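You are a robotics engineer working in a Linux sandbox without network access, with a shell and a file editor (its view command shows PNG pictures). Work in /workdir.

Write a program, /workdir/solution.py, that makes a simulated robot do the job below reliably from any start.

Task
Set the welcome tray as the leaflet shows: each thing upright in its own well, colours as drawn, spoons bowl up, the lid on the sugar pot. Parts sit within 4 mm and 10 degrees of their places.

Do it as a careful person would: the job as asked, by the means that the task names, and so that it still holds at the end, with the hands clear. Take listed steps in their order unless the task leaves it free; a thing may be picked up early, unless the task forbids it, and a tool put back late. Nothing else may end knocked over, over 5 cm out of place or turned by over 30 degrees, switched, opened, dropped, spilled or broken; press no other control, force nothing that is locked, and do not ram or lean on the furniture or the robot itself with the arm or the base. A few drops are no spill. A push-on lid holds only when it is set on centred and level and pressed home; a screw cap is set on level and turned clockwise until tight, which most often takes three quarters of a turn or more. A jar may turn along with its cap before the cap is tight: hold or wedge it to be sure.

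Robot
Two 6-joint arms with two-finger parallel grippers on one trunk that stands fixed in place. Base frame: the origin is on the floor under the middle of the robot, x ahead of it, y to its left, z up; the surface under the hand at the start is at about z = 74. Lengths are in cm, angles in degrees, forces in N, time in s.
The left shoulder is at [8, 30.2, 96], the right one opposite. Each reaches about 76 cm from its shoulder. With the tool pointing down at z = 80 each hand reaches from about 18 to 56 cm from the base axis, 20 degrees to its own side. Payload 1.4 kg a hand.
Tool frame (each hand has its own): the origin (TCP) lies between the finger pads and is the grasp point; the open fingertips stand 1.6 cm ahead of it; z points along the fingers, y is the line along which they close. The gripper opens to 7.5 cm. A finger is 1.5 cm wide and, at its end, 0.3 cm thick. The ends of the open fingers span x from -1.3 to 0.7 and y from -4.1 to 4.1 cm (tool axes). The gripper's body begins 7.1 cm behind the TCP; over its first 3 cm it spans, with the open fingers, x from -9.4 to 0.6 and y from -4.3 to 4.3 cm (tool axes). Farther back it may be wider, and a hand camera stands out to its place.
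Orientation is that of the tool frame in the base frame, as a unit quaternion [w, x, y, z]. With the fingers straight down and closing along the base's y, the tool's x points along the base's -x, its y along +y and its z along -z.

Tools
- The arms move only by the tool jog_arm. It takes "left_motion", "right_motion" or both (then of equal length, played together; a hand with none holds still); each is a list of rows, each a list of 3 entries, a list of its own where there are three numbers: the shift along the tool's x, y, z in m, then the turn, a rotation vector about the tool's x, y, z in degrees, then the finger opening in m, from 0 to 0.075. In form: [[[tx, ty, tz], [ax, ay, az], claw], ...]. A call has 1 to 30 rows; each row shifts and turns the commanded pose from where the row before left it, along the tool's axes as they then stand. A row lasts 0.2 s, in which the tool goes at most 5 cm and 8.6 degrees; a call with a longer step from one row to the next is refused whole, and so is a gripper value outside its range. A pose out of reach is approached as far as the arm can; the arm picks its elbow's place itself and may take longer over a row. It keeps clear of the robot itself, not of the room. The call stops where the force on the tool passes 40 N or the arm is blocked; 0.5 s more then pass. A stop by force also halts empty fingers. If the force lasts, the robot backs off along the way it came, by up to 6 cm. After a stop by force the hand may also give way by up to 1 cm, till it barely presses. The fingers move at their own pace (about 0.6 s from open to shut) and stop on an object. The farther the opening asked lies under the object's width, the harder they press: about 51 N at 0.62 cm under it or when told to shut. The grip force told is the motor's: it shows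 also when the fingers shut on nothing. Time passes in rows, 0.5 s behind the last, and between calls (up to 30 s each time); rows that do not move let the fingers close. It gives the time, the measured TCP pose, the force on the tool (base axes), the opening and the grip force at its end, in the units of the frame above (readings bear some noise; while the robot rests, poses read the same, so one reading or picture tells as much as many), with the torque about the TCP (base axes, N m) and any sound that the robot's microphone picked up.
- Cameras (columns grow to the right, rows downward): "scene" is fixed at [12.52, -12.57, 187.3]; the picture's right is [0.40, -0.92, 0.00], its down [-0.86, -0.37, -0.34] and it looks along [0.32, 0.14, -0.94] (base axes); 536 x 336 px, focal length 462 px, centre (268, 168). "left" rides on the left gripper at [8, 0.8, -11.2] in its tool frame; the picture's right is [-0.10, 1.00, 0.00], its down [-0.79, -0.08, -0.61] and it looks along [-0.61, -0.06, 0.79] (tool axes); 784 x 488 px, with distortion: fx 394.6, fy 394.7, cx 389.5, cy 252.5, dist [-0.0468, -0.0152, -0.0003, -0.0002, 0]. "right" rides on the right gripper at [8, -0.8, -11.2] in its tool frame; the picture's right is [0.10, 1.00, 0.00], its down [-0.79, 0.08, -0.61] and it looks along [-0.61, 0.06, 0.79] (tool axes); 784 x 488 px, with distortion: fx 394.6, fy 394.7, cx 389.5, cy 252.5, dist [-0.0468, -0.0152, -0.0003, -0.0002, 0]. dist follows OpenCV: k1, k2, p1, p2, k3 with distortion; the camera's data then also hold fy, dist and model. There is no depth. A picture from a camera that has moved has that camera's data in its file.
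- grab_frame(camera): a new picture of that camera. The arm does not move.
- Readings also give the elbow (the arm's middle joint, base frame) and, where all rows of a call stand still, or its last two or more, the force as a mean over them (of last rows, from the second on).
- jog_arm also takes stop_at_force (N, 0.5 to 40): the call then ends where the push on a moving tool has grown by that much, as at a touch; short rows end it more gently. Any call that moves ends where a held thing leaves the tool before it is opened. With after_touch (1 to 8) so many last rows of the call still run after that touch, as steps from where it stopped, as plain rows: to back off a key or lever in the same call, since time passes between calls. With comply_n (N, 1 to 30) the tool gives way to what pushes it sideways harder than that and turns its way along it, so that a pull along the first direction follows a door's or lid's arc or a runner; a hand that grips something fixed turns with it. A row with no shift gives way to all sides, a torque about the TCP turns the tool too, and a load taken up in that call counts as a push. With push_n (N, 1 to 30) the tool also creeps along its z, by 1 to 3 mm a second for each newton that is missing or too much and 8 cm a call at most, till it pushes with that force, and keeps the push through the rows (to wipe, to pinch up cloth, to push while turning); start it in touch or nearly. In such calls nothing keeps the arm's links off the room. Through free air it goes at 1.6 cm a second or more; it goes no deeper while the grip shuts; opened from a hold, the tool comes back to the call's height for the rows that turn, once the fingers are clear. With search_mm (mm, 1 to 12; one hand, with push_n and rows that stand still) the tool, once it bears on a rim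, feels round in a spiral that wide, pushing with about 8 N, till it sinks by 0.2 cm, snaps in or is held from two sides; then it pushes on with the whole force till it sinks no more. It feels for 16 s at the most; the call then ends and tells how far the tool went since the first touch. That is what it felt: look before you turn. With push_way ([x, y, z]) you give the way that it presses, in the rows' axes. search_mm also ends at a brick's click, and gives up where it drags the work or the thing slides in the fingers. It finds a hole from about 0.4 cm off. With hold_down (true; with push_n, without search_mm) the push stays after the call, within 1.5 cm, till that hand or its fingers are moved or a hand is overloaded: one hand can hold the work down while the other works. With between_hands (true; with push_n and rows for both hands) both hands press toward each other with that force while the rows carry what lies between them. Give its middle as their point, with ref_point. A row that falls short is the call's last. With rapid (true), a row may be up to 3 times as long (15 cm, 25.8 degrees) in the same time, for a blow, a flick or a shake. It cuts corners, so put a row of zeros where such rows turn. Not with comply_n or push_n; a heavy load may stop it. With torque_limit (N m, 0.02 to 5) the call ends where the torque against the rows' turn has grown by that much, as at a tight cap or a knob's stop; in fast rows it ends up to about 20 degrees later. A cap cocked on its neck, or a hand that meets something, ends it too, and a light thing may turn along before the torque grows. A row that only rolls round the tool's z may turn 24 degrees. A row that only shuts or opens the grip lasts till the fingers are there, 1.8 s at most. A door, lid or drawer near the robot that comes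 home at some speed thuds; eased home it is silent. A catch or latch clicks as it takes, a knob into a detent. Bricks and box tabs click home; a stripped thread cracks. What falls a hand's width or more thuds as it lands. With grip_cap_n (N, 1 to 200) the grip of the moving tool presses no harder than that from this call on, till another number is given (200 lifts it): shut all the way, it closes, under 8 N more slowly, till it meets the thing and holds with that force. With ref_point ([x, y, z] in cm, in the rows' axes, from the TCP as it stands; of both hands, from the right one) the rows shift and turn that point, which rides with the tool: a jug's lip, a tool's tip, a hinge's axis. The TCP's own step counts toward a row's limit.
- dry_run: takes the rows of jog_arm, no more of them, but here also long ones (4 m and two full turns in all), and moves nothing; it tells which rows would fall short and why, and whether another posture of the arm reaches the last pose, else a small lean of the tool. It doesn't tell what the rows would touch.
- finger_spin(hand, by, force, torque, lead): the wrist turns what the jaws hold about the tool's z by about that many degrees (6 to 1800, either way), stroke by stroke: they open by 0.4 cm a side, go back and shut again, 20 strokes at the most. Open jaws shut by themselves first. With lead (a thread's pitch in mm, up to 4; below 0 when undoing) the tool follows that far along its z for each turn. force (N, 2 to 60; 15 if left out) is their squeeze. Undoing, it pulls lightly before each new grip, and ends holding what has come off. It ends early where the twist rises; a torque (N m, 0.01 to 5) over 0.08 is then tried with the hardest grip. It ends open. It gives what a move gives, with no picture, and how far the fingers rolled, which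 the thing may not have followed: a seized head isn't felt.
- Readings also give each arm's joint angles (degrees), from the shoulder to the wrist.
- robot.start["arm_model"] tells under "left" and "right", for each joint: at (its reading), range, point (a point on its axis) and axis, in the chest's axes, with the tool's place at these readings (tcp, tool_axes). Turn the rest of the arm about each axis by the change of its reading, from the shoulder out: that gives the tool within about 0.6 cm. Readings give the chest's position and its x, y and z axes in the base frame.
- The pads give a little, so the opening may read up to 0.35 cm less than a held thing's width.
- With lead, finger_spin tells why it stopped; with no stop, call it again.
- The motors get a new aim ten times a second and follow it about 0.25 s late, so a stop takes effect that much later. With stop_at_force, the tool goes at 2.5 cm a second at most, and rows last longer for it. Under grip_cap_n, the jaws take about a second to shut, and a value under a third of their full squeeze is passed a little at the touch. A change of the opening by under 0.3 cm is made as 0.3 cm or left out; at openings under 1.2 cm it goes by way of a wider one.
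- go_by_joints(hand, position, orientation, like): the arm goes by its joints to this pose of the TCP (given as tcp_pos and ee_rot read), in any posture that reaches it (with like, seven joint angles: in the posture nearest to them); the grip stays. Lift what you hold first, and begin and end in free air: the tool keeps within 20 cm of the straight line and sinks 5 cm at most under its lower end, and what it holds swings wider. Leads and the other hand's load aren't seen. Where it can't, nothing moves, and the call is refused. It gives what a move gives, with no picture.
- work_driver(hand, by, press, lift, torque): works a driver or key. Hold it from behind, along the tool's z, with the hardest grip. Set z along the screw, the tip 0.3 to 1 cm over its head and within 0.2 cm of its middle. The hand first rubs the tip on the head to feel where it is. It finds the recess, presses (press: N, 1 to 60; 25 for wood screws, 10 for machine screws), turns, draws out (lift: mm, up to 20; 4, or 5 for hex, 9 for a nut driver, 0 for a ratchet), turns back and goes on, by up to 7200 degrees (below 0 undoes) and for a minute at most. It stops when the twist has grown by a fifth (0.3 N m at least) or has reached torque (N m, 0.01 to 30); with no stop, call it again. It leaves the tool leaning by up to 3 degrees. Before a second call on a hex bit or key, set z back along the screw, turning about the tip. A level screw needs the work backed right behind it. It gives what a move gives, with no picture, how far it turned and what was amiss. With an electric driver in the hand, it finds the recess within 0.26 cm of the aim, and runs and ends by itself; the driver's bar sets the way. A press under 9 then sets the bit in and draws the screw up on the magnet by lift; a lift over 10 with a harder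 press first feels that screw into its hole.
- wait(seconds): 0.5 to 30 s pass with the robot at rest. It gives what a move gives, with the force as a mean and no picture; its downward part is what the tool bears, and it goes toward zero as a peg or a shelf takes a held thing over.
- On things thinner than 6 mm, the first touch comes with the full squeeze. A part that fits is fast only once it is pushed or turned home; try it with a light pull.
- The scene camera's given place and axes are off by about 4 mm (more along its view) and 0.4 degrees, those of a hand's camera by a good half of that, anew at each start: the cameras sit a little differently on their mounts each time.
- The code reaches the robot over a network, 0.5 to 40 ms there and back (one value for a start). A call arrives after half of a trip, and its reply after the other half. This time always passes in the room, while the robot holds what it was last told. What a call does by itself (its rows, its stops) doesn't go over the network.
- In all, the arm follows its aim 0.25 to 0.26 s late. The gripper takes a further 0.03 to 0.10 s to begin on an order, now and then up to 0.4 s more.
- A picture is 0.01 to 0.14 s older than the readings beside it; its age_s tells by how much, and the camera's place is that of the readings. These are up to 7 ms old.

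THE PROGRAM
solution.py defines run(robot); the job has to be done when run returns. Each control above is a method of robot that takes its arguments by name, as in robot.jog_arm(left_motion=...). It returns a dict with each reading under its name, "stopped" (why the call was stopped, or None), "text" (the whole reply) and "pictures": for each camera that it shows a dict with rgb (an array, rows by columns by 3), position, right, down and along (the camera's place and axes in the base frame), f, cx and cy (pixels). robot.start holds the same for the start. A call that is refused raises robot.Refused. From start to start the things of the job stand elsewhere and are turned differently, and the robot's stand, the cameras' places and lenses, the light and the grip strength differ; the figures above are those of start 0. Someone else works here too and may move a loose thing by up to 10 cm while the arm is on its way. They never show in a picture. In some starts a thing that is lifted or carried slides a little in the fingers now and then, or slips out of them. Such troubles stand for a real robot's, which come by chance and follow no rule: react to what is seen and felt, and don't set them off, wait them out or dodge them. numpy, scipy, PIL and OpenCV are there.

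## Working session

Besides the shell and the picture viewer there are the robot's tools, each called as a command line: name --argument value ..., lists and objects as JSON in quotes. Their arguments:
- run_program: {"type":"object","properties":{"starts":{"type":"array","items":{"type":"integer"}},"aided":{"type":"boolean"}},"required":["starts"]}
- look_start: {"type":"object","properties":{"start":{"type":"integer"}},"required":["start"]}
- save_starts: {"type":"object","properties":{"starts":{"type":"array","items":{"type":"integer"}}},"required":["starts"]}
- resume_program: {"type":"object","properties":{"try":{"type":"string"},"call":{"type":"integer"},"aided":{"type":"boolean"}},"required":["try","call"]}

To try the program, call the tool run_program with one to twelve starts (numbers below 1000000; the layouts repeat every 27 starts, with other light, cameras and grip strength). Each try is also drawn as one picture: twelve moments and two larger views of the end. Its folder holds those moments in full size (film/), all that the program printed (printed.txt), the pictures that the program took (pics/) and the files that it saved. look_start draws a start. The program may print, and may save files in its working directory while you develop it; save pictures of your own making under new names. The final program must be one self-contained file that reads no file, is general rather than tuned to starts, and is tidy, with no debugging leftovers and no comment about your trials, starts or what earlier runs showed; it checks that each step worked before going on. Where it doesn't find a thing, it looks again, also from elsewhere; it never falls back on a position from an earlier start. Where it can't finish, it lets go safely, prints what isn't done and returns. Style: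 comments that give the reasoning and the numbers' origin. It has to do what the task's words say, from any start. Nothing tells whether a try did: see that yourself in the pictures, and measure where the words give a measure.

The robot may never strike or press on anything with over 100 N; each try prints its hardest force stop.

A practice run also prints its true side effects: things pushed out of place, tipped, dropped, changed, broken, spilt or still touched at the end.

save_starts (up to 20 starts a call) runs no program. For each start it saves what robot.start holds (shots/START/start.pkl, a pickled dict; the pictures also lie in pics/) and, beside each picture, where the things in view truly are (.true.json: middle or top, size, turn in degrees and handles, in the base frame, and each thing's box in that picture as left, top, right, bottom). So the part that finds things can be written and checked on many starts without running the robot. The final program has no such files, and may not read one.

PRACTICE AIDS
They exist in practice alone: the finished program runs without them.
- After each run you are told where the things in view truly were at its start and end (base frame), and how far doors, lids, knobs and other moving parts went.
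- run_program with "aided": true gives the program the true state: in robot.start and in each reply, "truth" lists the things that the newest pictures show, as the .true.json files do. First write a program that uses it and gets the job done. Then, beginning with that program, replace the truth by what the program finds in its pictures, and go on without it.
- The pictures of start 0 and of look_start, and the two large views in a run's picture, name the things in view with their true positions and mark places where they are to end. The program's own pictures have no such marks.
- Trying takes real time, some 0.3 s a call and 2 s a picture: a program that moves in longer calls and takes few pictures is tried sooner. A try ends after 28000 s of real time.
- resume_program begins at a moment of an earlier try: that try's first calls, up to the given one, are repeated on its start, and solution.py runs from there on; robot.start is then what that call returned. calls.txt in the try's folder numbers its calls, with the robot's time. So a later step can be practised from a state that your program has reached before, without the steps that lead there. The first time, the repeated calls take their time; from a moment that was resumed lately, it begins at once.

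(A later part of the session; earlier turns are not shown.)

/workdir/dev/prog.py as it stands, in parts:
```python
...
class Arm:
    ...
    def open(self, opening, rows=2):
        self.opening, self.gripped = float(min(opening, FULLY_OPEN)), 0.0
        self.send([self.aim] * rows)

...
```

```bash
cd /workdir/dev; grep -n "found shortbread\|confirm shortbread" ../runs/041_start1/log.txt | head -40; awk '/===== shortbread 2/,/===== milk/' ../runs/041_start1/log.txt | grep -v glide
```

```text
36:  84  found shortbread  [-16.64  32.32  79.02] c0.87 s0.94 err[0.01 0.05 0.02] tilt 0/0
44:  84  found shortbread  [-2.91 48.09 74.8 ] c0.77 s0.72 err[-0.06  0.02  0.  ] tilt 90/90
187: 249   confirm shortbread True  c0.79 s0.99 d0.11  err[ 0.01  0.16 -0.01] tilt 0/0
191: 252   confirm shortbread True  c0.86 s0.88 d0.03  err[ 0.02  0.13 -0.  ] tilt 0/0
218: 278   confirm shortbread True shortbread 1 c0.64 s0.67 d0.12 [ 6.05 -3.58 79.61] err[-0.    0.05  0.01] tilt 0/0
222: 287   confirm shortbread True  c0.82 s0.94 d0.17  err[-0.22  0.07  0.  ] tilt 90/90
225: 290   confirm shortbread True  c0.87 s0.60 d0.11  err[-0.14  0.15 -0.01] tilt 90/90
250: 319   confirm shortbread False  c-0.64 s0.27 d0.23  err[4.19 2.24 2.52] tilt 1/90
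267: 338   confirm shortbread True  c0.76 s0.99 d0.07  err[-0.05  0.03 -0.  ] tilt 90/90
270: 341   confirm shortbread True  c0.84 s0.99 d0.01  err[-0.05  0.03 -0.01] tilt 90/90
291: 362   confirm shortbread True  c0.75 s0.96 d0.23  err[-0.04  0.03 -0.  ] tilt 0/180
294: 372   confirm shortbread True  c0.65 s0.95 d0.03  err[-0.02  0.01 -0.  ] tilt 0/180
297: 375   confirm shortbread True  c0.77 s0.95 d0.02  err[-0.    0.02 -0.01] tilt 0/180
323: 402   confirm shortbread True shortbread 2 c0.57 s0.82 d0.10 [ 6.08 -7.92 79.65] err[-0.07  0.01  0.05] tilt 1/180
887:1070   confirm shortbread True shortbread 1 c0.69 s0.96 d0.08 [ 5.98 -3.6  79.59] err[-0.07  0.03 -0.01] tilt 0/0
901:1070   confirm shortbread True shortbread 2 c0.63 s0.98 d0.04 [ 6.09 -7.94 79.61] err[-0.06 -0.01  0.01] tilt 0/180
 280 ===== shortbread 2 cpu 86
 284 PICK shortbread left [-2.91 48.09 74.8 ] lean -35 w3.0 site [-0.41  0.    5.89] [ 22.  57.  -2.  48. -33. -68.]
 287   pic 70 left 0/0.00 d0.00,0.00 40/0.83 d0.18,0.34 41/0.85 d1.05,0.06
 287   confirm shortbread True  c0.82 s0.94 d0.17  err[-0.22  0.07  0.  ] tilt 90/90
 287   confirm purple jam True  c0.30 s0.54 d0.24  err[-0.12  0.1  -0.  ] tilt 0/0
 290   pic 71 left 0/0.00 d0.00,0.00 33/0.92 d0.26,0.21 36/0.97 d1.09,0.10
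 290   confirm shortbread True  c0.87 s0.60 d0.11  err[-0.14  0.15 -0.01] tilt 90/90
 290   confirm purple jam True  c0.32 s0.59 d0.08  err[-0.15  0.03 -0.  ] tilt 0/0
 294   shut (20.0,) 2.9 17.1
 300   witness dist 27 angle 115 slant 34 cpu 1.1
 300  PUT [-15.6  14.6  75.2] 0 lean 55 [-38.  26.  39. -16. -40.  36.]
 301   pic 72 right 417/0.95 d0.03,0.02
 302   pic 73 left 370/0.90 d0.03,0.05
 302   load SLID s0.75 w2.9 dh [-0.26  0.01  0.58 -0.23 13.12  0.3 ] foot [-15.61  14.77  77.38] err[ 0.05 -0.67 -0.13] tilt 13/1
 302  DOWN None [-0.01  0.17  2.18]
 308   witness dist 28 angle 83 slant 48 cpu 1.2
 308  PUT [-10.6  23.6  75.2] 0 lean 68 [-56.  28.  56. -47.  50. -30.]
 309   pic 74 right 135/0.91 d0.04,0.10
 310   pic 75 left 63/0.68 d0.03,0.02 76/0.82 d0.09,0.20
 310   load  s0.65 w2.9 dh [-0.28 -0.    0.    0.12 -1.07 -0.36] foot [-10.5   23.38  77.73] err[ 0.72 -0.08  0.23] tilt 0/12
 313  DOWN True [ 0.33 -0.12  0.22]
 318   pic 76 right 138/0.92 d0.01,0.03
 319   pic 77 left 189/0.83 d0.04,0.04
 319   confirm shortbread False  c-0.64 s0.27 d0.23  err[4.19 2.24 2.52] tilt 1/90
 321 SEARCH ['shortbread']
 324   pic 78 left 171/0.81 d0.01,0.03
 327   pic 79 left 91/0.64 d0.03,0.07 96/0.68 d0.02,0.14
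 330   pic 80 left 253/0.85 d0.06,0.18
 333   pic 81 left 387/0.88 d0.01,0.08
 333   confirm teal capsule True  c0.79 s0.90 d0.11  err[-0.03  0.09 -0.02] tilt 0/0
 333   confirm orange jam True  c0.76 s0.78 d0.04  err[-0.    0.04 -0.03] tilt 0/0
 333   confirm teal capsule True  c0.42 s0.87 d0.08  err[-0.05  0.12 -0.  ] tilt 5/0
 333   confirm red jam True  c0.82 s0.94 d0.04  err[ 0.01  0.02 -0.02] tilt 0/0
 333   confirm gold capsule True  c0.75 s0.95 d0.12  err[ 0.03  0.01 -0.01] tilt 0/0
 333   confirm gold capsule True  c0.72 s0.75 d0.12  err[ 0.01 -0.01  0.13] tilt 84/88
 333   confirm milk True  c0.59 s0.96 d0.12  err[ 0.02  0.04 -0.01] tilt 0/0
 333   confirm purple jam True  c0.43 s0.80 d0.16  err[ 0.01  0.03 -0.01] tilt 0/0
 333 SEARCHED, missing []
 335 PICK shortbread left [-14.54  21.28  76.68] lean -15 w1.6 site [-0.   -0.75  6.5 ] [-34.  62. -29.  70.  -8. -31.]
 338   pic 82 left 196/0.89 d0.08,0.13
 338   confirm shortbread True  c0.76 s0.99 d0.07  err[-0.05  0.03 -0.  ] tilt 90/90
 338   confirm teal capsule True  c0.61 s0.96 d0.07  err[-0.09  0.08 -0.  ] tilt 0/0
 341   pic 83 left 81/0.86 d0.03,0.04
 341   confirm shortbread True  c0.84 s0.99 d0.01  err[-0.05  0.03 -0.01] tilt 90/90
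 341   confirm teal capsule True  c0.76 s0.92 d0.02  err[-0.08  0.07 -0.  ] tilt 0/0
 341   confirm orange jam True  c0.39 s0.72 d0.13  err[ 0.01 -0.01  0.09] tilt 4/0
 346   shut (20.0,) 1.52 17.0
 351   witness dist 25 angle 131 slant 41 cpu 0.8
 351  PUT [-16.6 -19.4  75.2] 0 lean 75 [-72.  71. -28. -27.  11.  -4.]
 352   pic 84 right 373/0.93 d0.03,0.07
 353   pic 85 left 13/0.25 d0.04,0.04 18/0.35 d0.07,0.04 36/0.73 d1.64,0.31
 353   load  s0.69 w1.52 dh [-0.07 -0.01  0.02 -0.07  0.37  0.1 ] foot [-16.68 -19.25  77.54] err[ 0.29 -0.05  0.14] tilt 1/180
 356  DOWN True [ 0.06 -0.2  -0.01]
 361   pic 86 right 373/0.93 d0.01,0.03
 362   pic 87 left 0/0.00 d0.00,0.00 0/0.00 d0.00,0.00 0/0.00 d0.00,0.00
 362   confirm shortbread True  c0.75 s0.96 d0.23  err[-0.04  0.03 -0.  ] tilt 0/180
 369 PICK shortbread right [-16.79 -19.6   79.  ] lean -0 w1.6 site [0.  0.  5.6] [-23.  17.  35.  38.  -0.  37.]
 372   pic 88 right 159/0.78 d0.04,0.08
 372   confirm shortbread True  c0.65 s0.95 d0.03  err[-0.02  0.01 -0.  ] tilt 0/180
 372   confirm cup True  c0.24 s0.62 d0.36  err[ 0.06 -0.23 -0.  ] tilt 0/0
 375   pic 89 right 147/0.79 d0.06,0.09
 375   confirm shortbread True  c0.77 s0.95 d0.02  err[-0.    0.02 -0.01] tilt 0/180
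 379   shut (20.0,) 1.52 15.5
 384   witness dist 32 angle 53 slant 58 cpu 1.3
 384  PUT [ 6.05 -8.   75.8 ] 1.6 lean 0 [ -0.  54. -27.  64.   0.  90.]
 385   pic 90 right 155/0.95 d0.04,0.02
 386   pic 91 left 357/0.96 d0.06,0.07
 386   load  s0.80 w1.52 dh [ 0.   -0.03 -0.02  0.64  0.16 -0.  ] foot [ 6.04 -8.09 79.59] err[-0.01  0.03 -0.01] tilt 0/179
 395   pic 92 right 120/0.86 d0.06,0.08
 396   pic 93 left 339/0.96 d0.02,0.02
 396   load  s0.72 w1.52 dh [-0.01 -0.   -0.01 -0.   -0.31  0.1 ] foot [ 6.08 -7.97 75.76] err[ 0.01 -0.03 -0.04] tilt 0/179
 396  DOWN True [ 0.03  0.03 -0.04]
 401   pic 94 right 175/0.88 d0.02,0.03
 402   pic 95 left 341/0.94 d0.01,0.02
 402   confirm shortbread True shortbread 2 c0.57 s0.82 d0.10 [ 6.08 -7.92 79.65] err[-0.07  0.01  0.05] tilt 1/180
 404 ===== milk cpu 109
```

```bash
cd /workdir; cat src/40_things.py
```

```text
# ------------------------------------------------------------------------ finding and measuring

FIXED = [(solid, np.eye(4), -0.1) for solid in FURNITURE]


def lowered(kind, poses):
    """The poses moved up or down until the thing just touches the ground."""
    points = apply(poses, kind.bumpers)
    return shift(z=(ground_height(points) - points[..., 2]).max(-1)) @ poses


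def support(kind, poses, views, count):
    """The evidence for each pose, summed over its silhouettes, and their area; both in square cm."""
    points = apply(poses, kind.points[:count]).astype(np.float32)
    areas = kind.areas[:count] * (SKIN / count)
    exposed = points[..., 2] > ground_height(points, TOPS) - 0.1
    total = area = 0
    for view in views:
        sight = view.eye - apply(poses[0], kind.middle)
        own = unit(sight) @ poses[:, :3, :3]
        weight = np.maximum(own @ areas.T, 0) * kind.bare[(own @ SIGHTS.T).argmax(1), :count] * exposed
        weight *= min(30 / np.linalg.norm(sight), 1)
        codes = lookup(view.codes, view.project(points))
        total = total + (EVIDENCE[kind.colours[:count], codes] * weight).sum(1)
        area = area + ((codes != BLANK) * weight).sum(1)
    return total, area


def best_views(views, centre, size, most, least=0.3):
    """The views that show most of a ball, and the `least` share of it, from near by and from different sides."""
    ball = centre + size * grid(*[(-0.6, 0, 0.6)] * 3)
    sights = np.array([view.eye - centre for view in views])
    merit = np.array([np.mean(lookup(view.codes, view.project(ball)) != BLANK) for view in views])
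    merit = merit * (merit > least) / np.maximum(np.linalg.norm(sights, axis=1), 20) ** 2
    chosen = []
    while len(chosen) < most and merit.max() > 0:
        k = merit.argmax()
        chosen.append(views[k])
        merit *= np.clip(angle_between(sights, sights[k]) / 30 + 0.2, 0, 1)
        merit[k] = 0
    return chosen


def search_pose(kind, spot, views, rng):
    """The pose near a spot that the colours support best: a random search for each way of lying."""
    def placed(xy, spin):
        return lowered(kind, shift(xy[:, 0], xy[:, 1]) @ spin @ shift(*-kind.middle))

    results = []
    for rest in kind.rests[not kind.stands:]:
        turns = kind.symmetry > 0 or abs(rest[2, 2]) < 0.9
        count = 500 if turns else 80
        xy = spot[:2] + rng.normal(0, 0.4 * kind.size, (count, 2))
        spin = turn(Z, rng.uniform(0, 360, count)) @ rest
        order = np.argsort(-support(kind, placed(xy, spin), views, 80)[0])[:12]
        xy, spin = xy[order], spin[order]
        for scale in (1, 0.6, 0.35, 0.2):
            parent = np.arange(120) % len(xy)
            moves = scale * (np.arange(120) >= len(xy))
            xy = xy[parent] + rng.normal(0, 0.6, (120, 2)) * moves[:, None]
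            flips = 180 * (rng.random(120) < 0.25 * (moves > 0))
            spin = turn(Z, turns * (rng.normal(0, 25, 120) * moves + flips)) @ spin[parent]
            poses = placed(xy, spin)
            scores = support(kind, poses, views, int(110 / scale))[0]
            order = np.argsort(-scores)[:int(2 + 6 * scale)]
            xy, spin = xy[order], spin[order]
        results.append(poses[order[0]])
        # Astride an edge of the mat, the tray or a well a thing leans, by up to some 25 degrees.
        around = np.c_[xy[0] + 0.8 * kind.size * grid((-1, 1), (-1, 1)), np.zeros(4)]
        if inside(xy[0], TRAY) or np.ptp(ground_height(around)) > 0:
            for scale in (1, 0.7, 0.45, 0.3, 0.2):
                parent = np.arange(200) % len(xy)
                moves = scale * (np.arange(200) >= len(xy))[:, None]
                xy = xy[parent] + rng.normal(0, 0.5, (200, 2)) * moves
                wobble = np.tile(np.eye(4), (200, 1, 1))
                wobble[:, :3, :3] = Rotation.from_rotvec(rng.normal(0, 14, (200, 3)) * moves, degrees=True).as_matrix()
                spin = wobble @ spin[parent]
                poses = placed(xy, spin)
                order = np.argsort(-support(kind, poses, views, int(110 / scale))[0])[:5]
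                xy, spin = xy[order], spin[order]
            results.append(poses[order[0]])
    return np.array(results)


def outline(kind, pose, view, blockers):
    """Visible points on the silhouettes of a thing's solids: place, direction along, outward, colour."""
    parts = []
    for solid in kind.outlined:
        corners = apply(pose, solid.corners)
        local = (corners - view.eye) @ view.pose[:3, :3]
        flat = (local[:, :2] / np.maximum(local[:, 2:], 0.1)).astype(np.float32)
        ring = corners[cv2.convexHull(flat * 400, returnPoints=False)[:, 0]]
        sides = np.roll(ring, -1, 0) - ring
        lengths = np.linalg.norm(np.cross(sides, unit(ring - view.eye)), axis=1) + 1e-9
        ends = np.cumsum(lengths)
        pitch = local[:, 2].mean() / 110          # some 3.5 pixels
        marks = np.arange(pitch / 2, ends[-1], pitch)
        k = np.searchsorted(ends, marks)
        points = ring[k] + sides[k] * (1 - (ends[k] - marks) / lengths[k])[:, None]
        outward = unit(np.cross(sides[k], points - view.eye))
        outward *= np.sign(((points - corners.mean(0)) * outward).sum(1))[:, None]
        seen = view.sees(points, [(s, pose, 0.02) for s in kind.solids if s is not solid] + blockers)
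        parts.append([a[seen] for a in (points, unit(sides[k]), outward, np.full(len(k), COLOURS.index(solid.colour)))])
    return [np.concatenate(column) for column in zip(*parts)]


def outline_edges(kind, pose, view, blockers, span):
    """Seeks a thing's outline in a view: the misses in pixels, their derivative and their weights."""
    points, along, outward, colours = outline(kind, pose, view, blockers)
    if len(points) < 8:
        return np.zeros(0), np.zeros((0, 6)), np.zeros(0)

    def strength(change, spots, across):
        """An edge counts for more where the thing's colour lies inside it and not outside."""
        inner, outer = (view.evidence(colours[:, None], spots + k * across[:, None]) for k in (-2, 2.5))
        return np.linalg.norm(change, axis=-1) * np.clip(0.5 + 0.3 * inner - 0.25 * outer, 0.15, 1)

    found, across, weight = view.edges(points, along, outward, span, strength)
    return *view.linearise(points, apply(pose, kind.middle), found, across), weight


def fit_outline(kind, guess, doubt, views, blockers, reach=0.5):
    """Fits a pose to the edges within `reach` cm of its outline in the views.

    `doubt` is the covariance of the guess, about the thing's middle.  Gives the pose, its
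    covariance and the share of the visible outline that lies on an edge.
    """
    centred = start = guess @ shift(*kind.middle)
    firm = inv(doubt)
    blockers = [b for b in blockers if b[2] < 0 or np.linalg.norm(b[1][:2, 3] - guess[:2, 3]) < 22]
    scale = [view.lens.focal[0] / np.linalg.norm(view.eye - start[:3, 3]) for view in views]
    for width in narrowing(np.clip(reach * max(scale), 3, 22)) + [2.5]:
        information, pull, hits = firm.copy(), firm @ between(centred, start), []
        for view, pixels_per_cm in zip(views, scale):
            span = max(width * pixels_per_cm / max(scale), 2.5)
            miss, slope, weight = outline_edges(kind, centred @ shift(*-kind.middle), view, blockers, span)
            w = robust(miss, weight, span)
            # Blur and rounded edges may shift a whole outline in or out, by half a pixel or so.
            swell = slope.T @ w / (w.sum() + 1 / 0.5 ** 2)
            information += slope.T * w @ slope - np.outer(swell, slope.T @ w)
            pull -= slope.T * w @ miss - swell * (w @ miss)
            hits.append((abs(miss) < 1.3) * np.minimum(weight * 5, 1))
        centred = nudge(centred, np.linalg.solve(information, pull))
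    # A near view has many more points than a far one, but should not outvote it.
    votes = [min(len(h), 50) for h in hits]
    share = sum(vote * h.mean() for vote, h in zip(votes, hits) if vote) / max(sum(votes), 30)
    return centred @ shift(*-kind.middle), inv(information), share


def levelled(kind, pose):
    """The pose set flat on the ground in the nearest way of lying, and by what angle it was turned."""
    options = []
    for rest in kind.rests:
        up = rest[2, :3]                  # the thing's own direction that points up when it lies so
        here = pose[2, :3]
        for k in range(kind.symmetry or 1):
            spin = 360 * k / kind.symmetry if kind.symmetry else np.degrees(np.arctan2(here[1], here[0]) - np.arctan2(up[1], up[0]))
            options.append(pose[:3, :3] @ turn(Z, spin)[:3, :3] @ up)
    up = max(options, key=lambda u: u[2])
    angle = angle_between(up, Z)
    centred = nudge(pose @ shift(*kind.middle), np.r_[0, 0, 0, unit(np.cross(up, Z)) * angle])
    return lowered(kind, centred @ shift(*-kind.middle)), angle


RESTING = spread((1, 1, 0.03), (0.2, 0.2, 15))


def downhill(kind, pose):
    """If the thing stands so near a step in the ground that it may lean, the direction of that; else zero."""
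    points = np.concatenate([apply(pose, kind.bumpers) + d for d in grid((-0.4, 0.4), (-0.4, 0.4), [0])])
    heights = ground_height(points)
    return unit((heights.mean() - heights) @ points * (1, 1, 0)) if np.ptp(heights) > 0 else np.zeros(3)


def measure(kind, guess, views, blockers, reach=0.5):
    """The pose of a thing at rest, and the share of its outline that fits."""
    pose, _, share = fit_outline(kind, guess, spread(0.6, 10), views, blockers, reach)
    flat, angle = levelled(kind, pose)
    leans = downhill(kind, pose).any()
    if angle < (8 if leans else 25):
        flat, _, flat_share = fit_outline(kind, flat, RESTING, views, blockers, 0.3)
        if angle < 3 or flat_share > share - (0.04 if leans else 0.4):
            return flat, flat_share
    return pose, share


def best_heading(kind, pose, views, known):
    """A cup's pose turned to where its handle shows beside it; the glossy wall itself tells little.

    Before or behind the cup the handle gives no evidence, so a `known` heading has a start of 1 square cm.
    """
    angles = np.arange(-180, 180, 4)
    poses = pose @ turn(Z, angles)
    scores = support(HANDLE, poses, [view.without([(kind.solids[0], pose, 0.15)]) for view in views], 400)[0]
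    return poses[(sum(np.roll(scores, k) for k in (-1, 0, 0, 1)) / 4 + known * np.exp(-(angles / 20) ** 2)).argmax()]


def end_for_end(kind, pose):
    return pose @ shift(*kind.middle) @ turn(Y, 180) @ shift(*-kind.middle)


def lid_contrast(pose, views):
    """At how many more places round a lying jar its lid is brighter than its foot than the other way round."""
    ring = turn(Z, np.arange(0, 360, 10))[:, :3, 0] * 2
    ends = apply(pose, np.array([ring + 3.95 * Z, ring + 0.45 * Z]))
    votes = 0
    for view in views:
        pixels = view.project(ends)
        seen = (angle_between(ring @ pose[:3, :3].T, view.eye - ends[0]) < 60) & (lookup(view.codes, pixels) != BLANK).all(0)
        lid, foot = lookup(view.rgb.max(-1), pixels).astype(float)
        votes += np.sign(lid - foot)[seen].sum()
    return votes


def border_contrast(poses, view):
    """For each pose of the card, how plainly its printed border is darker than the paper on both sides."""
    square = grid([0], *[np.linspace(-1, 1, 10)] * 2)
    square = square[abs(square).max(1) == 1]
    face = 0.1 * X * np.sign((view.eye - poses[0, :3, 3]) @ poses[0, :3, 0]) + 5.25 * Z
    pixels = [view.project(apply(poses, face + square * (0, 4.1 + off, 4.85 + off))) for off in (-0.22, 0, 0.22)]
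    inner, line, outer = (lookup(view.rgb.mean(-1), p) for p in pixels)
    return (np.clip((np.minimum(inner, outer) - line) / (line + 10), 0, 0.15) * lookup(view.free, pixels[1])).sum(1)


def seats_near(name, point, reach):
    return [seat for seat, (pose, _) in SEATS.items() if sort_of(seat) == name and np.linalg.norm(pose[:2, 3] - point[:2]) < reach]


def examine(name, guess, views, blockers, reach=0.5, known=False):
    """The thing as the views show it near a guess, with how well its outline and its colours fit."""
    kind = KINDS[name]
    thing = Thing(name, guess)
    if name == "cup":
        thing.pose = best_heading(kind, measure(kind, guess, views, blockers, reach)[0], views, known)
    thing.pose, thing.share = measure(kind, thing.pose, views, blockers, reach)
    if "jam" in name and thing.pose[2, 2] < 0.7 and lid_contrast(thing.pose, views) < 0:
        thing.pose, thing.share = measure(kind, end_for_end(kind, thing.pose), views, blockers, reach)
    for seat in seats_near(name, guess[:3, 3], 1.8) if guess[2, 2] > 0.9 else ():
        heading = np.degrees(np.arctan2(*(inv(SEATS[seat][0]) @ thing.pose)[1::-1, 0]))
        if kind.symmetry and name != "cup":
            heading = 180 * round(heading / 180) * kind.stands
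        # The play of a well is 1 mm; a flat thing leans in its slot, by 3.3 degrees or so.
        carry = lever(kind.middle)
        doubt = carry @ spread(0.12, (1.2, 1.2, 3) if kind.stands else 3) @ carry.T
        starts = SEATS[seat][0] @ turn(Y, np.array([0] if kind.stands else [0, 3.3, -3.3])) @ turn(Z, heading)
        pose, _, share = max((fit_outline(kind, start, doubt, views, blockers, 0.4) for start in starts), key=lambda fit: fit[2])
        # A thing that is caught on the rim is higher by half the well's depth, or both leans and is higher.
        off = thing.centre - apply(pose, kind.middle)
        alike = np.linalg.norm(off[:2]) < 0.5 and off[2] < (0.35 if angle_between(thing.pose[:3, 2], Z) < 8 else 0.1)
        if share > thing.share - 0.12 or alike or not (kind.stands or thing.share > 0.75):
            thing.pose, thing.share, thing.seat = pose, share, seat
    (thing.evidence,), (thing.shown,) = support(kind, thing.pose[None], views, SKIN)
    return thing


def reconsider(thing, views, blockers):
    """A thing that doesn't plainly stand, in whichever way of leaning or lying fits clearly better.

    Colours hardly tell a squat thing's ends from its sides, so all attitudes are tried on its outline.
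    """
    def merit(other):
        # Things stand more often than they lie, and seldom on their heads.
        return other.share + other.colour / 2 + np.interp(other.pose[2, 2], (-1, 0, 1), (-0.25, 0, 0.05)) + 0.05 * (other is thing)

    kind, stands, guesses = thing.kind, thing.pose[2, 2] > 0.7, []
    if thing.seat:
        return thing
    way = downhill(kind, thing.pose)
    if stands and thing.share < 0.75 and way.any():
        # It is the top that was seen best, so that stays where it is.
        top = levelled(kind, thing.pose)[0] @ shift(z=kind.height)
        guesses += [lowered(kind, nudge(top, np.r_[0, 0, 0, angle * np.cross(Z, way)]) @ shift(z=-kind.height)) for angle in (14, 23)]
    if not (kind.symmetry or stands and thing.share > 0.55):
        attitudes = [np.eye(4), *turn(Z, np.arange(0, 360, 30)) @ kind.rests[1], *kind.rests[2:]]
        poses = lowered(kind, shift(*thing.centre) @ attitudes @ shift(*-kind.middle))
        fits = [fit_outline(kind, pose, RESTING, views, blockers, 0.6) for pose in poses]
        guesses += [pose for pose, _, share in fits[:1] + sorted(fits[1:], key=lambda fit: -fit[2])[:4] if share > 0.45]
    return max([thing] + [examine(thing.name, pose, views, blockers, known=True) for pose in guesses], key=merit)


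def identify(name, spot, views, blockers, rng):
    """The likeliest pose of a named thing near a spot, as a Thing with its merit; None if it isn't there."""
    kind = KINDS[name]
    poses = search_pose(kind, spot, views, rng)
    total, area = support(kind, poses, views, SKIN)
    guesses = list(poses[(total > 0.8 * total.max()) & (total > 0.15 * (area + 5))])
    best = None
    for guess in guesses + [SEATS[seat][0] for seat in seats_near(name, spot, 4)]:
        thing = examine(name, guess, views, blockers)
        # Things stand far more often than they lie, and lie far more often than they stand on their heads.
        thing.merit = thing.evidence / len(views) * (0.5 + thing.share) * np.interp(thing.pose[2, 2], (-1, 0, 0.8), (0.75, 0.92, 1))
        if inside(thing.centre, TABLE) and thing.colour > 0.1 and thing.share > 0.25 and (not best or thing.merit > best.merit):
            best = thing
    return best


class Thing:
    def __init__(self, name, pose, seat=None):
        self.name, self.kind, self.pose = name, KINDS[name], pose
        self.seat = seat                  # the well or slot in which it stands
        self.doubted = False              # whether it has had to be looked at from elsewhere
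        self.share = 0.0                  # of its outline that lies on edges
        self.evidence = self.shown = 0.0  # for its colours, and the area that they were seen on

    @property
    def colour(self):
        return self.evidence / (self.shown + 4)

    @property
    def centre(self):
        return apply(self.pose, self.kind.middle)

    def blockers(self, grow=0.1):
        return [(solid, self.pose, grow) for solid in self.kind.solids]

    def prisms(self):
        """For each solid the circle or the rectangle round its plan, whichever is smaller."""
        for solid in self.kind.solids:
            corners = apply(self.pose, solid.corners)
            plan, top = corners[:, :2].astype(np.float32), corners[:, 2].max()
            middle, radius = cv2.minEnclosingCircle(plan)
            centre, (a, b), heading = cv2.minAreaRect(plan)
            yield (*middle, 0, 0, 0, radius, top) if np.pi * radius ** 2 < a * b else (*centre, heading, a / 2, b / 2, 0, top)


def find_things(missing, views, known, rng):
    """Looks in the views for the named things, apart from the known ones; gives those it finds."""
    missing, found = list(missing), []
    xs, ys = (np.arange(low, high, 0.6) for low, high in TABLE)
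    voxels = grid(xs, ys, (0.7, 1.9, 3.1, 4.3))
    voxels[:, 2] += ground_height(voxels, TOPS)
    pixels = [view.project(voxels).astype(np.float32) for view in views]
    for _ in range(3):
        others = [b for thing in known + found for b in thing.blockers(0.15)]
        rest = [view.without(others) for view in views]
        codes = np.array([lookup(view.codes, p) for view, p in zip(rest, pixels)])
        sightings = (codes != BLANK).sum(0)
        spots = []
        for name in dict.fromkeys(missing):
            colours = np.unique(KINDS[name].colours[:8])
            # A point inside a thing shows one of its colours in every picture.
            heat = (EVIDENCE[colours].max(0)[codes].sum(0) / (sightings + 1)).reshape(len(xs), len(ys), -1)
            heat = cv2.GaussianBlur(np.maximum(heat, 0).sum(-1).astype(np.float32), None, 1.3)
            peaks = np.argwhere((heat == cv2.dilate(heat, np.ones((7, 7)))) & (heat > 0.12))
            peaks = sorted(peaks, key=lambda p: -heat[tuple(p)])[:missing.count(name) + 3]
            spots += [(name, np.array([xs[i], ys[j], MAT_Z + 2])) for i, j in peaks]
        offers = []
        for name, spot in spots:
            shown = best_views(rest, spot, 3, 6)
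            offers.append(identify(name, spot, shown, others + FIXED, rng) if len(shown) >= 2 else None)
        # Of the offers for one place the one that explains most wins; of the places, the clearest.
        winners = []
        for thing in sorted(filter(None, offers), key=lambda t: -t.merit):
            if not any(overlap(thing, other) for other in known + found + winners):
                winners.append(thing)
        before = len(found)
        for thing in sorted(winners, key=lambda t: -t.colour * t.share):
            if thing.name in missing:
                found.append(thing)
                missing.remove(thing.name)
        if not missing or len(found) == before:
            break
    for k, thing in enumerate(found):
        others = [b for other in known + found if other is not thing for b in other.blockers()]
        shown = best_views([view.without(others) for view in views], thing.centre, thing.kind.size, 6)
        if shown:
            found[k] = reconsider(examine(thing.name, thing.pose, shown, others + FIXED), shown, others + FIXED)
    return found


def overlap(a, b):
    """Whether two things reach into each other by more than the pictures' errors explain."""
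    if np.linalg.norm(a.centre - b.centre) > a.kind.size + b.kind.size:
        return False
    for first, second in ((a, b), (b, a)):
        points = apply(inv(second.pose) @ first.pose, np.vstack([first.kind.bumpers, first.kind.middle]))
        if (second.kind.hull.depth(points) > 0.5).any():
            return True
    return False
```

```bash
cd /workdir/dev; cat ov.py; cat rc.py; cat cache.py; python ov.py 1 -78:shortbread -79:shortbread -80:shortbread -81:shortbread -82:shortbread -83:shortbread -84:shortbread -86:shortbread -88:shortbread -89:shortbread -91:shortbread -95:shortbread
```

```text
# ov.py RUN pic[:name[:radius]] ...   overlays of believed outlines
from prog import *
import vz,sys,glob
from cache import frames,pic
def draw(f,name=None,R=None,n=480,marks=True):
    v=View(pic(f),f["pose"]);T=[Thing(a,p) for a,p,_ in f['things']];T+=[Thing(a,p) for a,p,_ in f['first'] if a not in [t.name for t in T]]
    if name:
        th=min([t for t in T if t.name.startswith(name)],key=lambda t:np.linalg.norm(t.centre-v.eye))
        u=v.project(th.centre);R=(R or th.kind.size*1.3)*v.lens.focal[0]/((th.centre-v.eye)@v.pose[:3,2]);k=n/2/R;size=(n,n)
    else: u=np.array([392,244]);k=1;size=(784,488)
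    o=np.array(size)/2
    im=cv2.warpAffine(v.rgb,np.array([[k,0,o[0]-k*u[0]],[0,k,o[1]-k*u[1]]]),size,flags=cv2.INTER_CUBIC)
    bl=[b for t in T for b in t.blockers(0)]
    if marks:
      for t in T:
        for p in (v.project(outline(t.kind,t.pose,v,FIXED+[b for o2 in T if o2 is not t for b in o2.blockers(0)])[0])-u)*k+o: cv2.circle(im,tuple(int(round(x)) for x in p),int(k>1.5),(255,0,255),-1)
      P=LANDMARKS[LANDMARKS[:,9]==0,:3];P=P[v.sees(P,bl)]
      for p in (v.project(P)-u)*k+o: cv2.circle(im,tuple(int(round(x)) for x in p),int(k>1.5),(0,255,255),-1)
    return im[::-1,::-1]
if __name__=='__main__':
    F=frames(sys.argv[1]);ims=[];lab=[]
    for a in sys.argv[2:]:
        p=a.lstrip('-').split(':');ims.append(draw(F[int(p[0])],p[1] if len(p)>1 else None,float(p[2]) if len(p)>2 else None,marks=a[0]!='-'));lab.append(a)
    vz.mont(ims,min(len(ims),3 if ims[0].shape[1]<500 else 2),labels=lab)
# rc.py RUN name pics(a,b;c)...: replay of confirm
import sys,time,numpy as np
import prog as P
from cache import frames,view
from lr import error
np.set_printoptions(precision=2,suppress=True,linewidth=200)
F=frames(sys.argv[1])
for a in sys.argv[3:]:
    fs=[F[int(k)] for k in a.split(',')];V=[view(f,P) for f in fs];e=fs[-1]['extra']
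    J=P.Job.__new__(P.Job);J.base=e['base'];J.things=[P.Thing(*t) for t in fs[-1]['first']];J.arms=[]
    th=[t for t in J.things if t.name.startswith(sys.argv[2]) and not t.seat];th=min(th,key=lambda t:np.linalg.norm(t.centre-V[-1].eye))
    t=time.process_time();S=[];o=P.reconsider
    def rec(*a): S.append(o(*a));return S[-1]
    P.reconsider=rec;r=J.confirm(th,V);P.reconsider=o;s=S[-1]
    print(a,r,f's{s.share:.2f} c{s.colour:.2f} tilt {P.angle_between(s.pose[:3,2],P.Z):.0f}',s.pose[:3,2],f'h{np.degrees(np.arctan2(s.pose[1,0],s.pose[0,0])):.0f}',error(s,fs),f'{time.process_time()-t:.1f}s')
# cache.py RUN: per-picture cache of a run (png-encoded) for quick access
import sys,pickle,os,glob,cv2
def rundir(r):
    return r if 'start' in r else sorted(glob.glob(f'/workdir/runs/*_start{r}'))[-1].split('/')[-1]
def frames(run):
    run=rundir(run);p=f'/workdir/data/r{run}.pkl'
    if os.path.exists(p): return pickle.load(open(p,'rb'))
    f=open(f'/workdir/runs/{run}/log.pkl','rb');out={};last=None
    while True:
        try: name,kw,r=pickle.load(f)
        except Exception: break
        if name=='grab_frame': pic=list(r['pictures'].values())[0];tr=r.get('truth');cam=kw['camera']
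        if name in('jog_arm','start'): last=r
        if name=='note' and kw['kind']=='state':
            if kw['pose'] is not None: out[kw['pic']]=dict(pose=kw['pose'],truth=tr,cam=cam,pic=pic,first=kw['things'],extra=kw.get('extra'),width=last[cam+'_width'])
            if kw['pic'] in out: out[kw['pic']]['things']=kw['things']
    return out
def pic(f): return {**f['pic'],'rgb':cv2.imdecode(f['pic']['rgb'],1)}
def view(f,P):
    import numpy as np
    v=P.View(pic(f),f['pose']);e=f['extra']
    v.free,v.with_fingers=(np.unpackbits(e[k])[:488*784].reshape(488,784)>0 for k in('free','wf'))
    m=v.past_plate(e['base']);v.free&=m;v.with_fingers&=m
    v.classify(e['arms'][f['cam']]['mat']);return v
```

View /tmp/a.png

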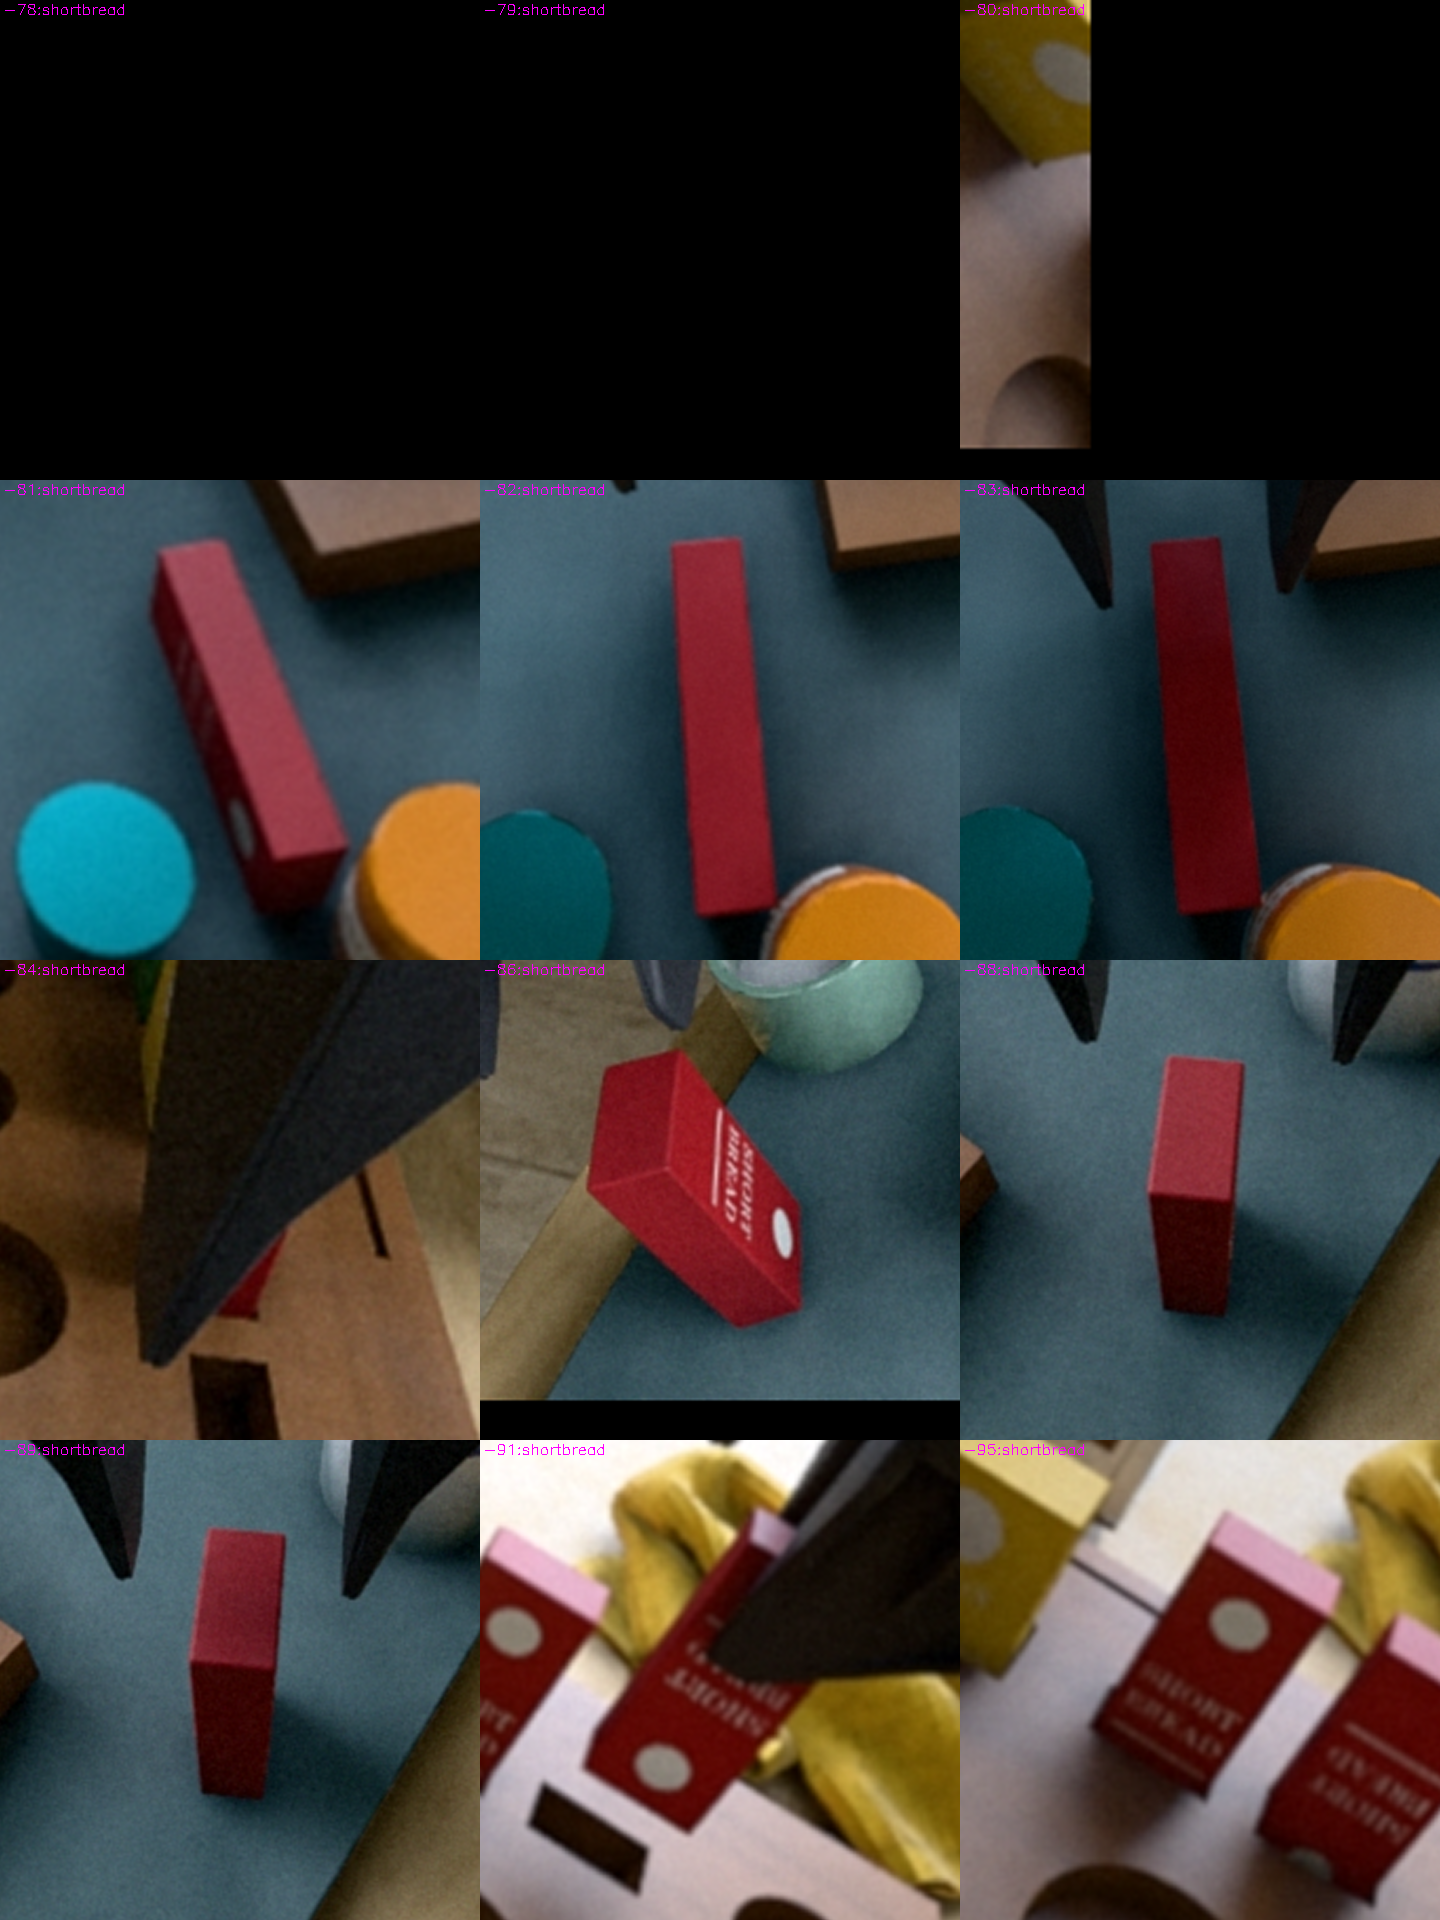

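```bash
cd /workdir/dev; cat cl.py; python - <<'EOF'
import re
s=open('ov.py').read()
s=s.replace("key=lambda t:np.linalg.norm(t.centre-v.eye))","key=lambda t:np.linalg.norm(t.centre-v.eye)-100*any(a['load'] is not None and T.index(t)==a['load'] for a in f['extra']['arms'].values()))")
open('ov.py','w').write(s)
EOF
python ov.py 1 72:shortbread 73:shortbread 74:shortbread 75:shortbread -72:shortbread -73:shortbread
```

```text
# cl.py RUN [pics...]: replay of check_load for the card; overlays for the given first pics
import sys,numpy as np,cv2,vz
import prog as P
from lr import *
run=sys.argv[1];want=[int(a) for a in sys.argv[2:]];ims=[];lab=[]
for w,fs,k in cases(run):
    J,a=setup(w,fs)
    if a.load.name!='card' or a.width>.3 or (want and k not in want): continue
    s=P.SIDE[a.name];cn=lambda:P.apply(a.tool@a.hold,np.array([-.1,4.5*s,0]))-(10.25,2+4.5*s,77.4)
    b=cn();J.check_load(a)
    print(k,len(fs),b,'->',cn(),f's{a.load.share:.2f}','hold',P.apply(a.hold,np.array([[0,0,10.],[0,0,0]]))[:,1],P.between(np.eye(4),a.load.pose)[3:])
    if want:
        V,bl=J.view_load(a)
        for v in V:
          for marks in(1,0):
            c=P.apply(a.load.pose,np.array([0,0,4.]));u=v.project(c);n=480;R=6.5*v.lens.focal[0]/((c-v.eye)@v.pose[:3,2]);kk=n/2/R;o=np.array([n/2,n/2])
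            im=cv2.warpAffine(v.rgb,np.array([[kk,0,o[0]-kk*u[0]],[0,kk,o[1]-kk*u[1]]]),(n,n),flags=cv2.INTER_CUBIC)
            im=np.clip((im/255.)**.6*255,0,255).astype(np.uint8)
            if marks:
                for p in (v.project(P.outline(a.load.kind,a.load.pose,v,bl)[0])-u)*kk+o: cv2.circle(im,tuple(int(round(x)) for x in p),1,(255,0,255),-1)
                L=P.LANDMARKS[P.LANDMARKS[:,9]==0,:3]
                for p in (v.project(L)-u)*kk+o: cv2.circle(im,tuple(int(round(x)) for x in p),1,(0,255,255),-1)
            ims.append(im[::-1,::-1]);lab.append(str(k))
if ims: vz.mont(ims,4,labels=lab)
```

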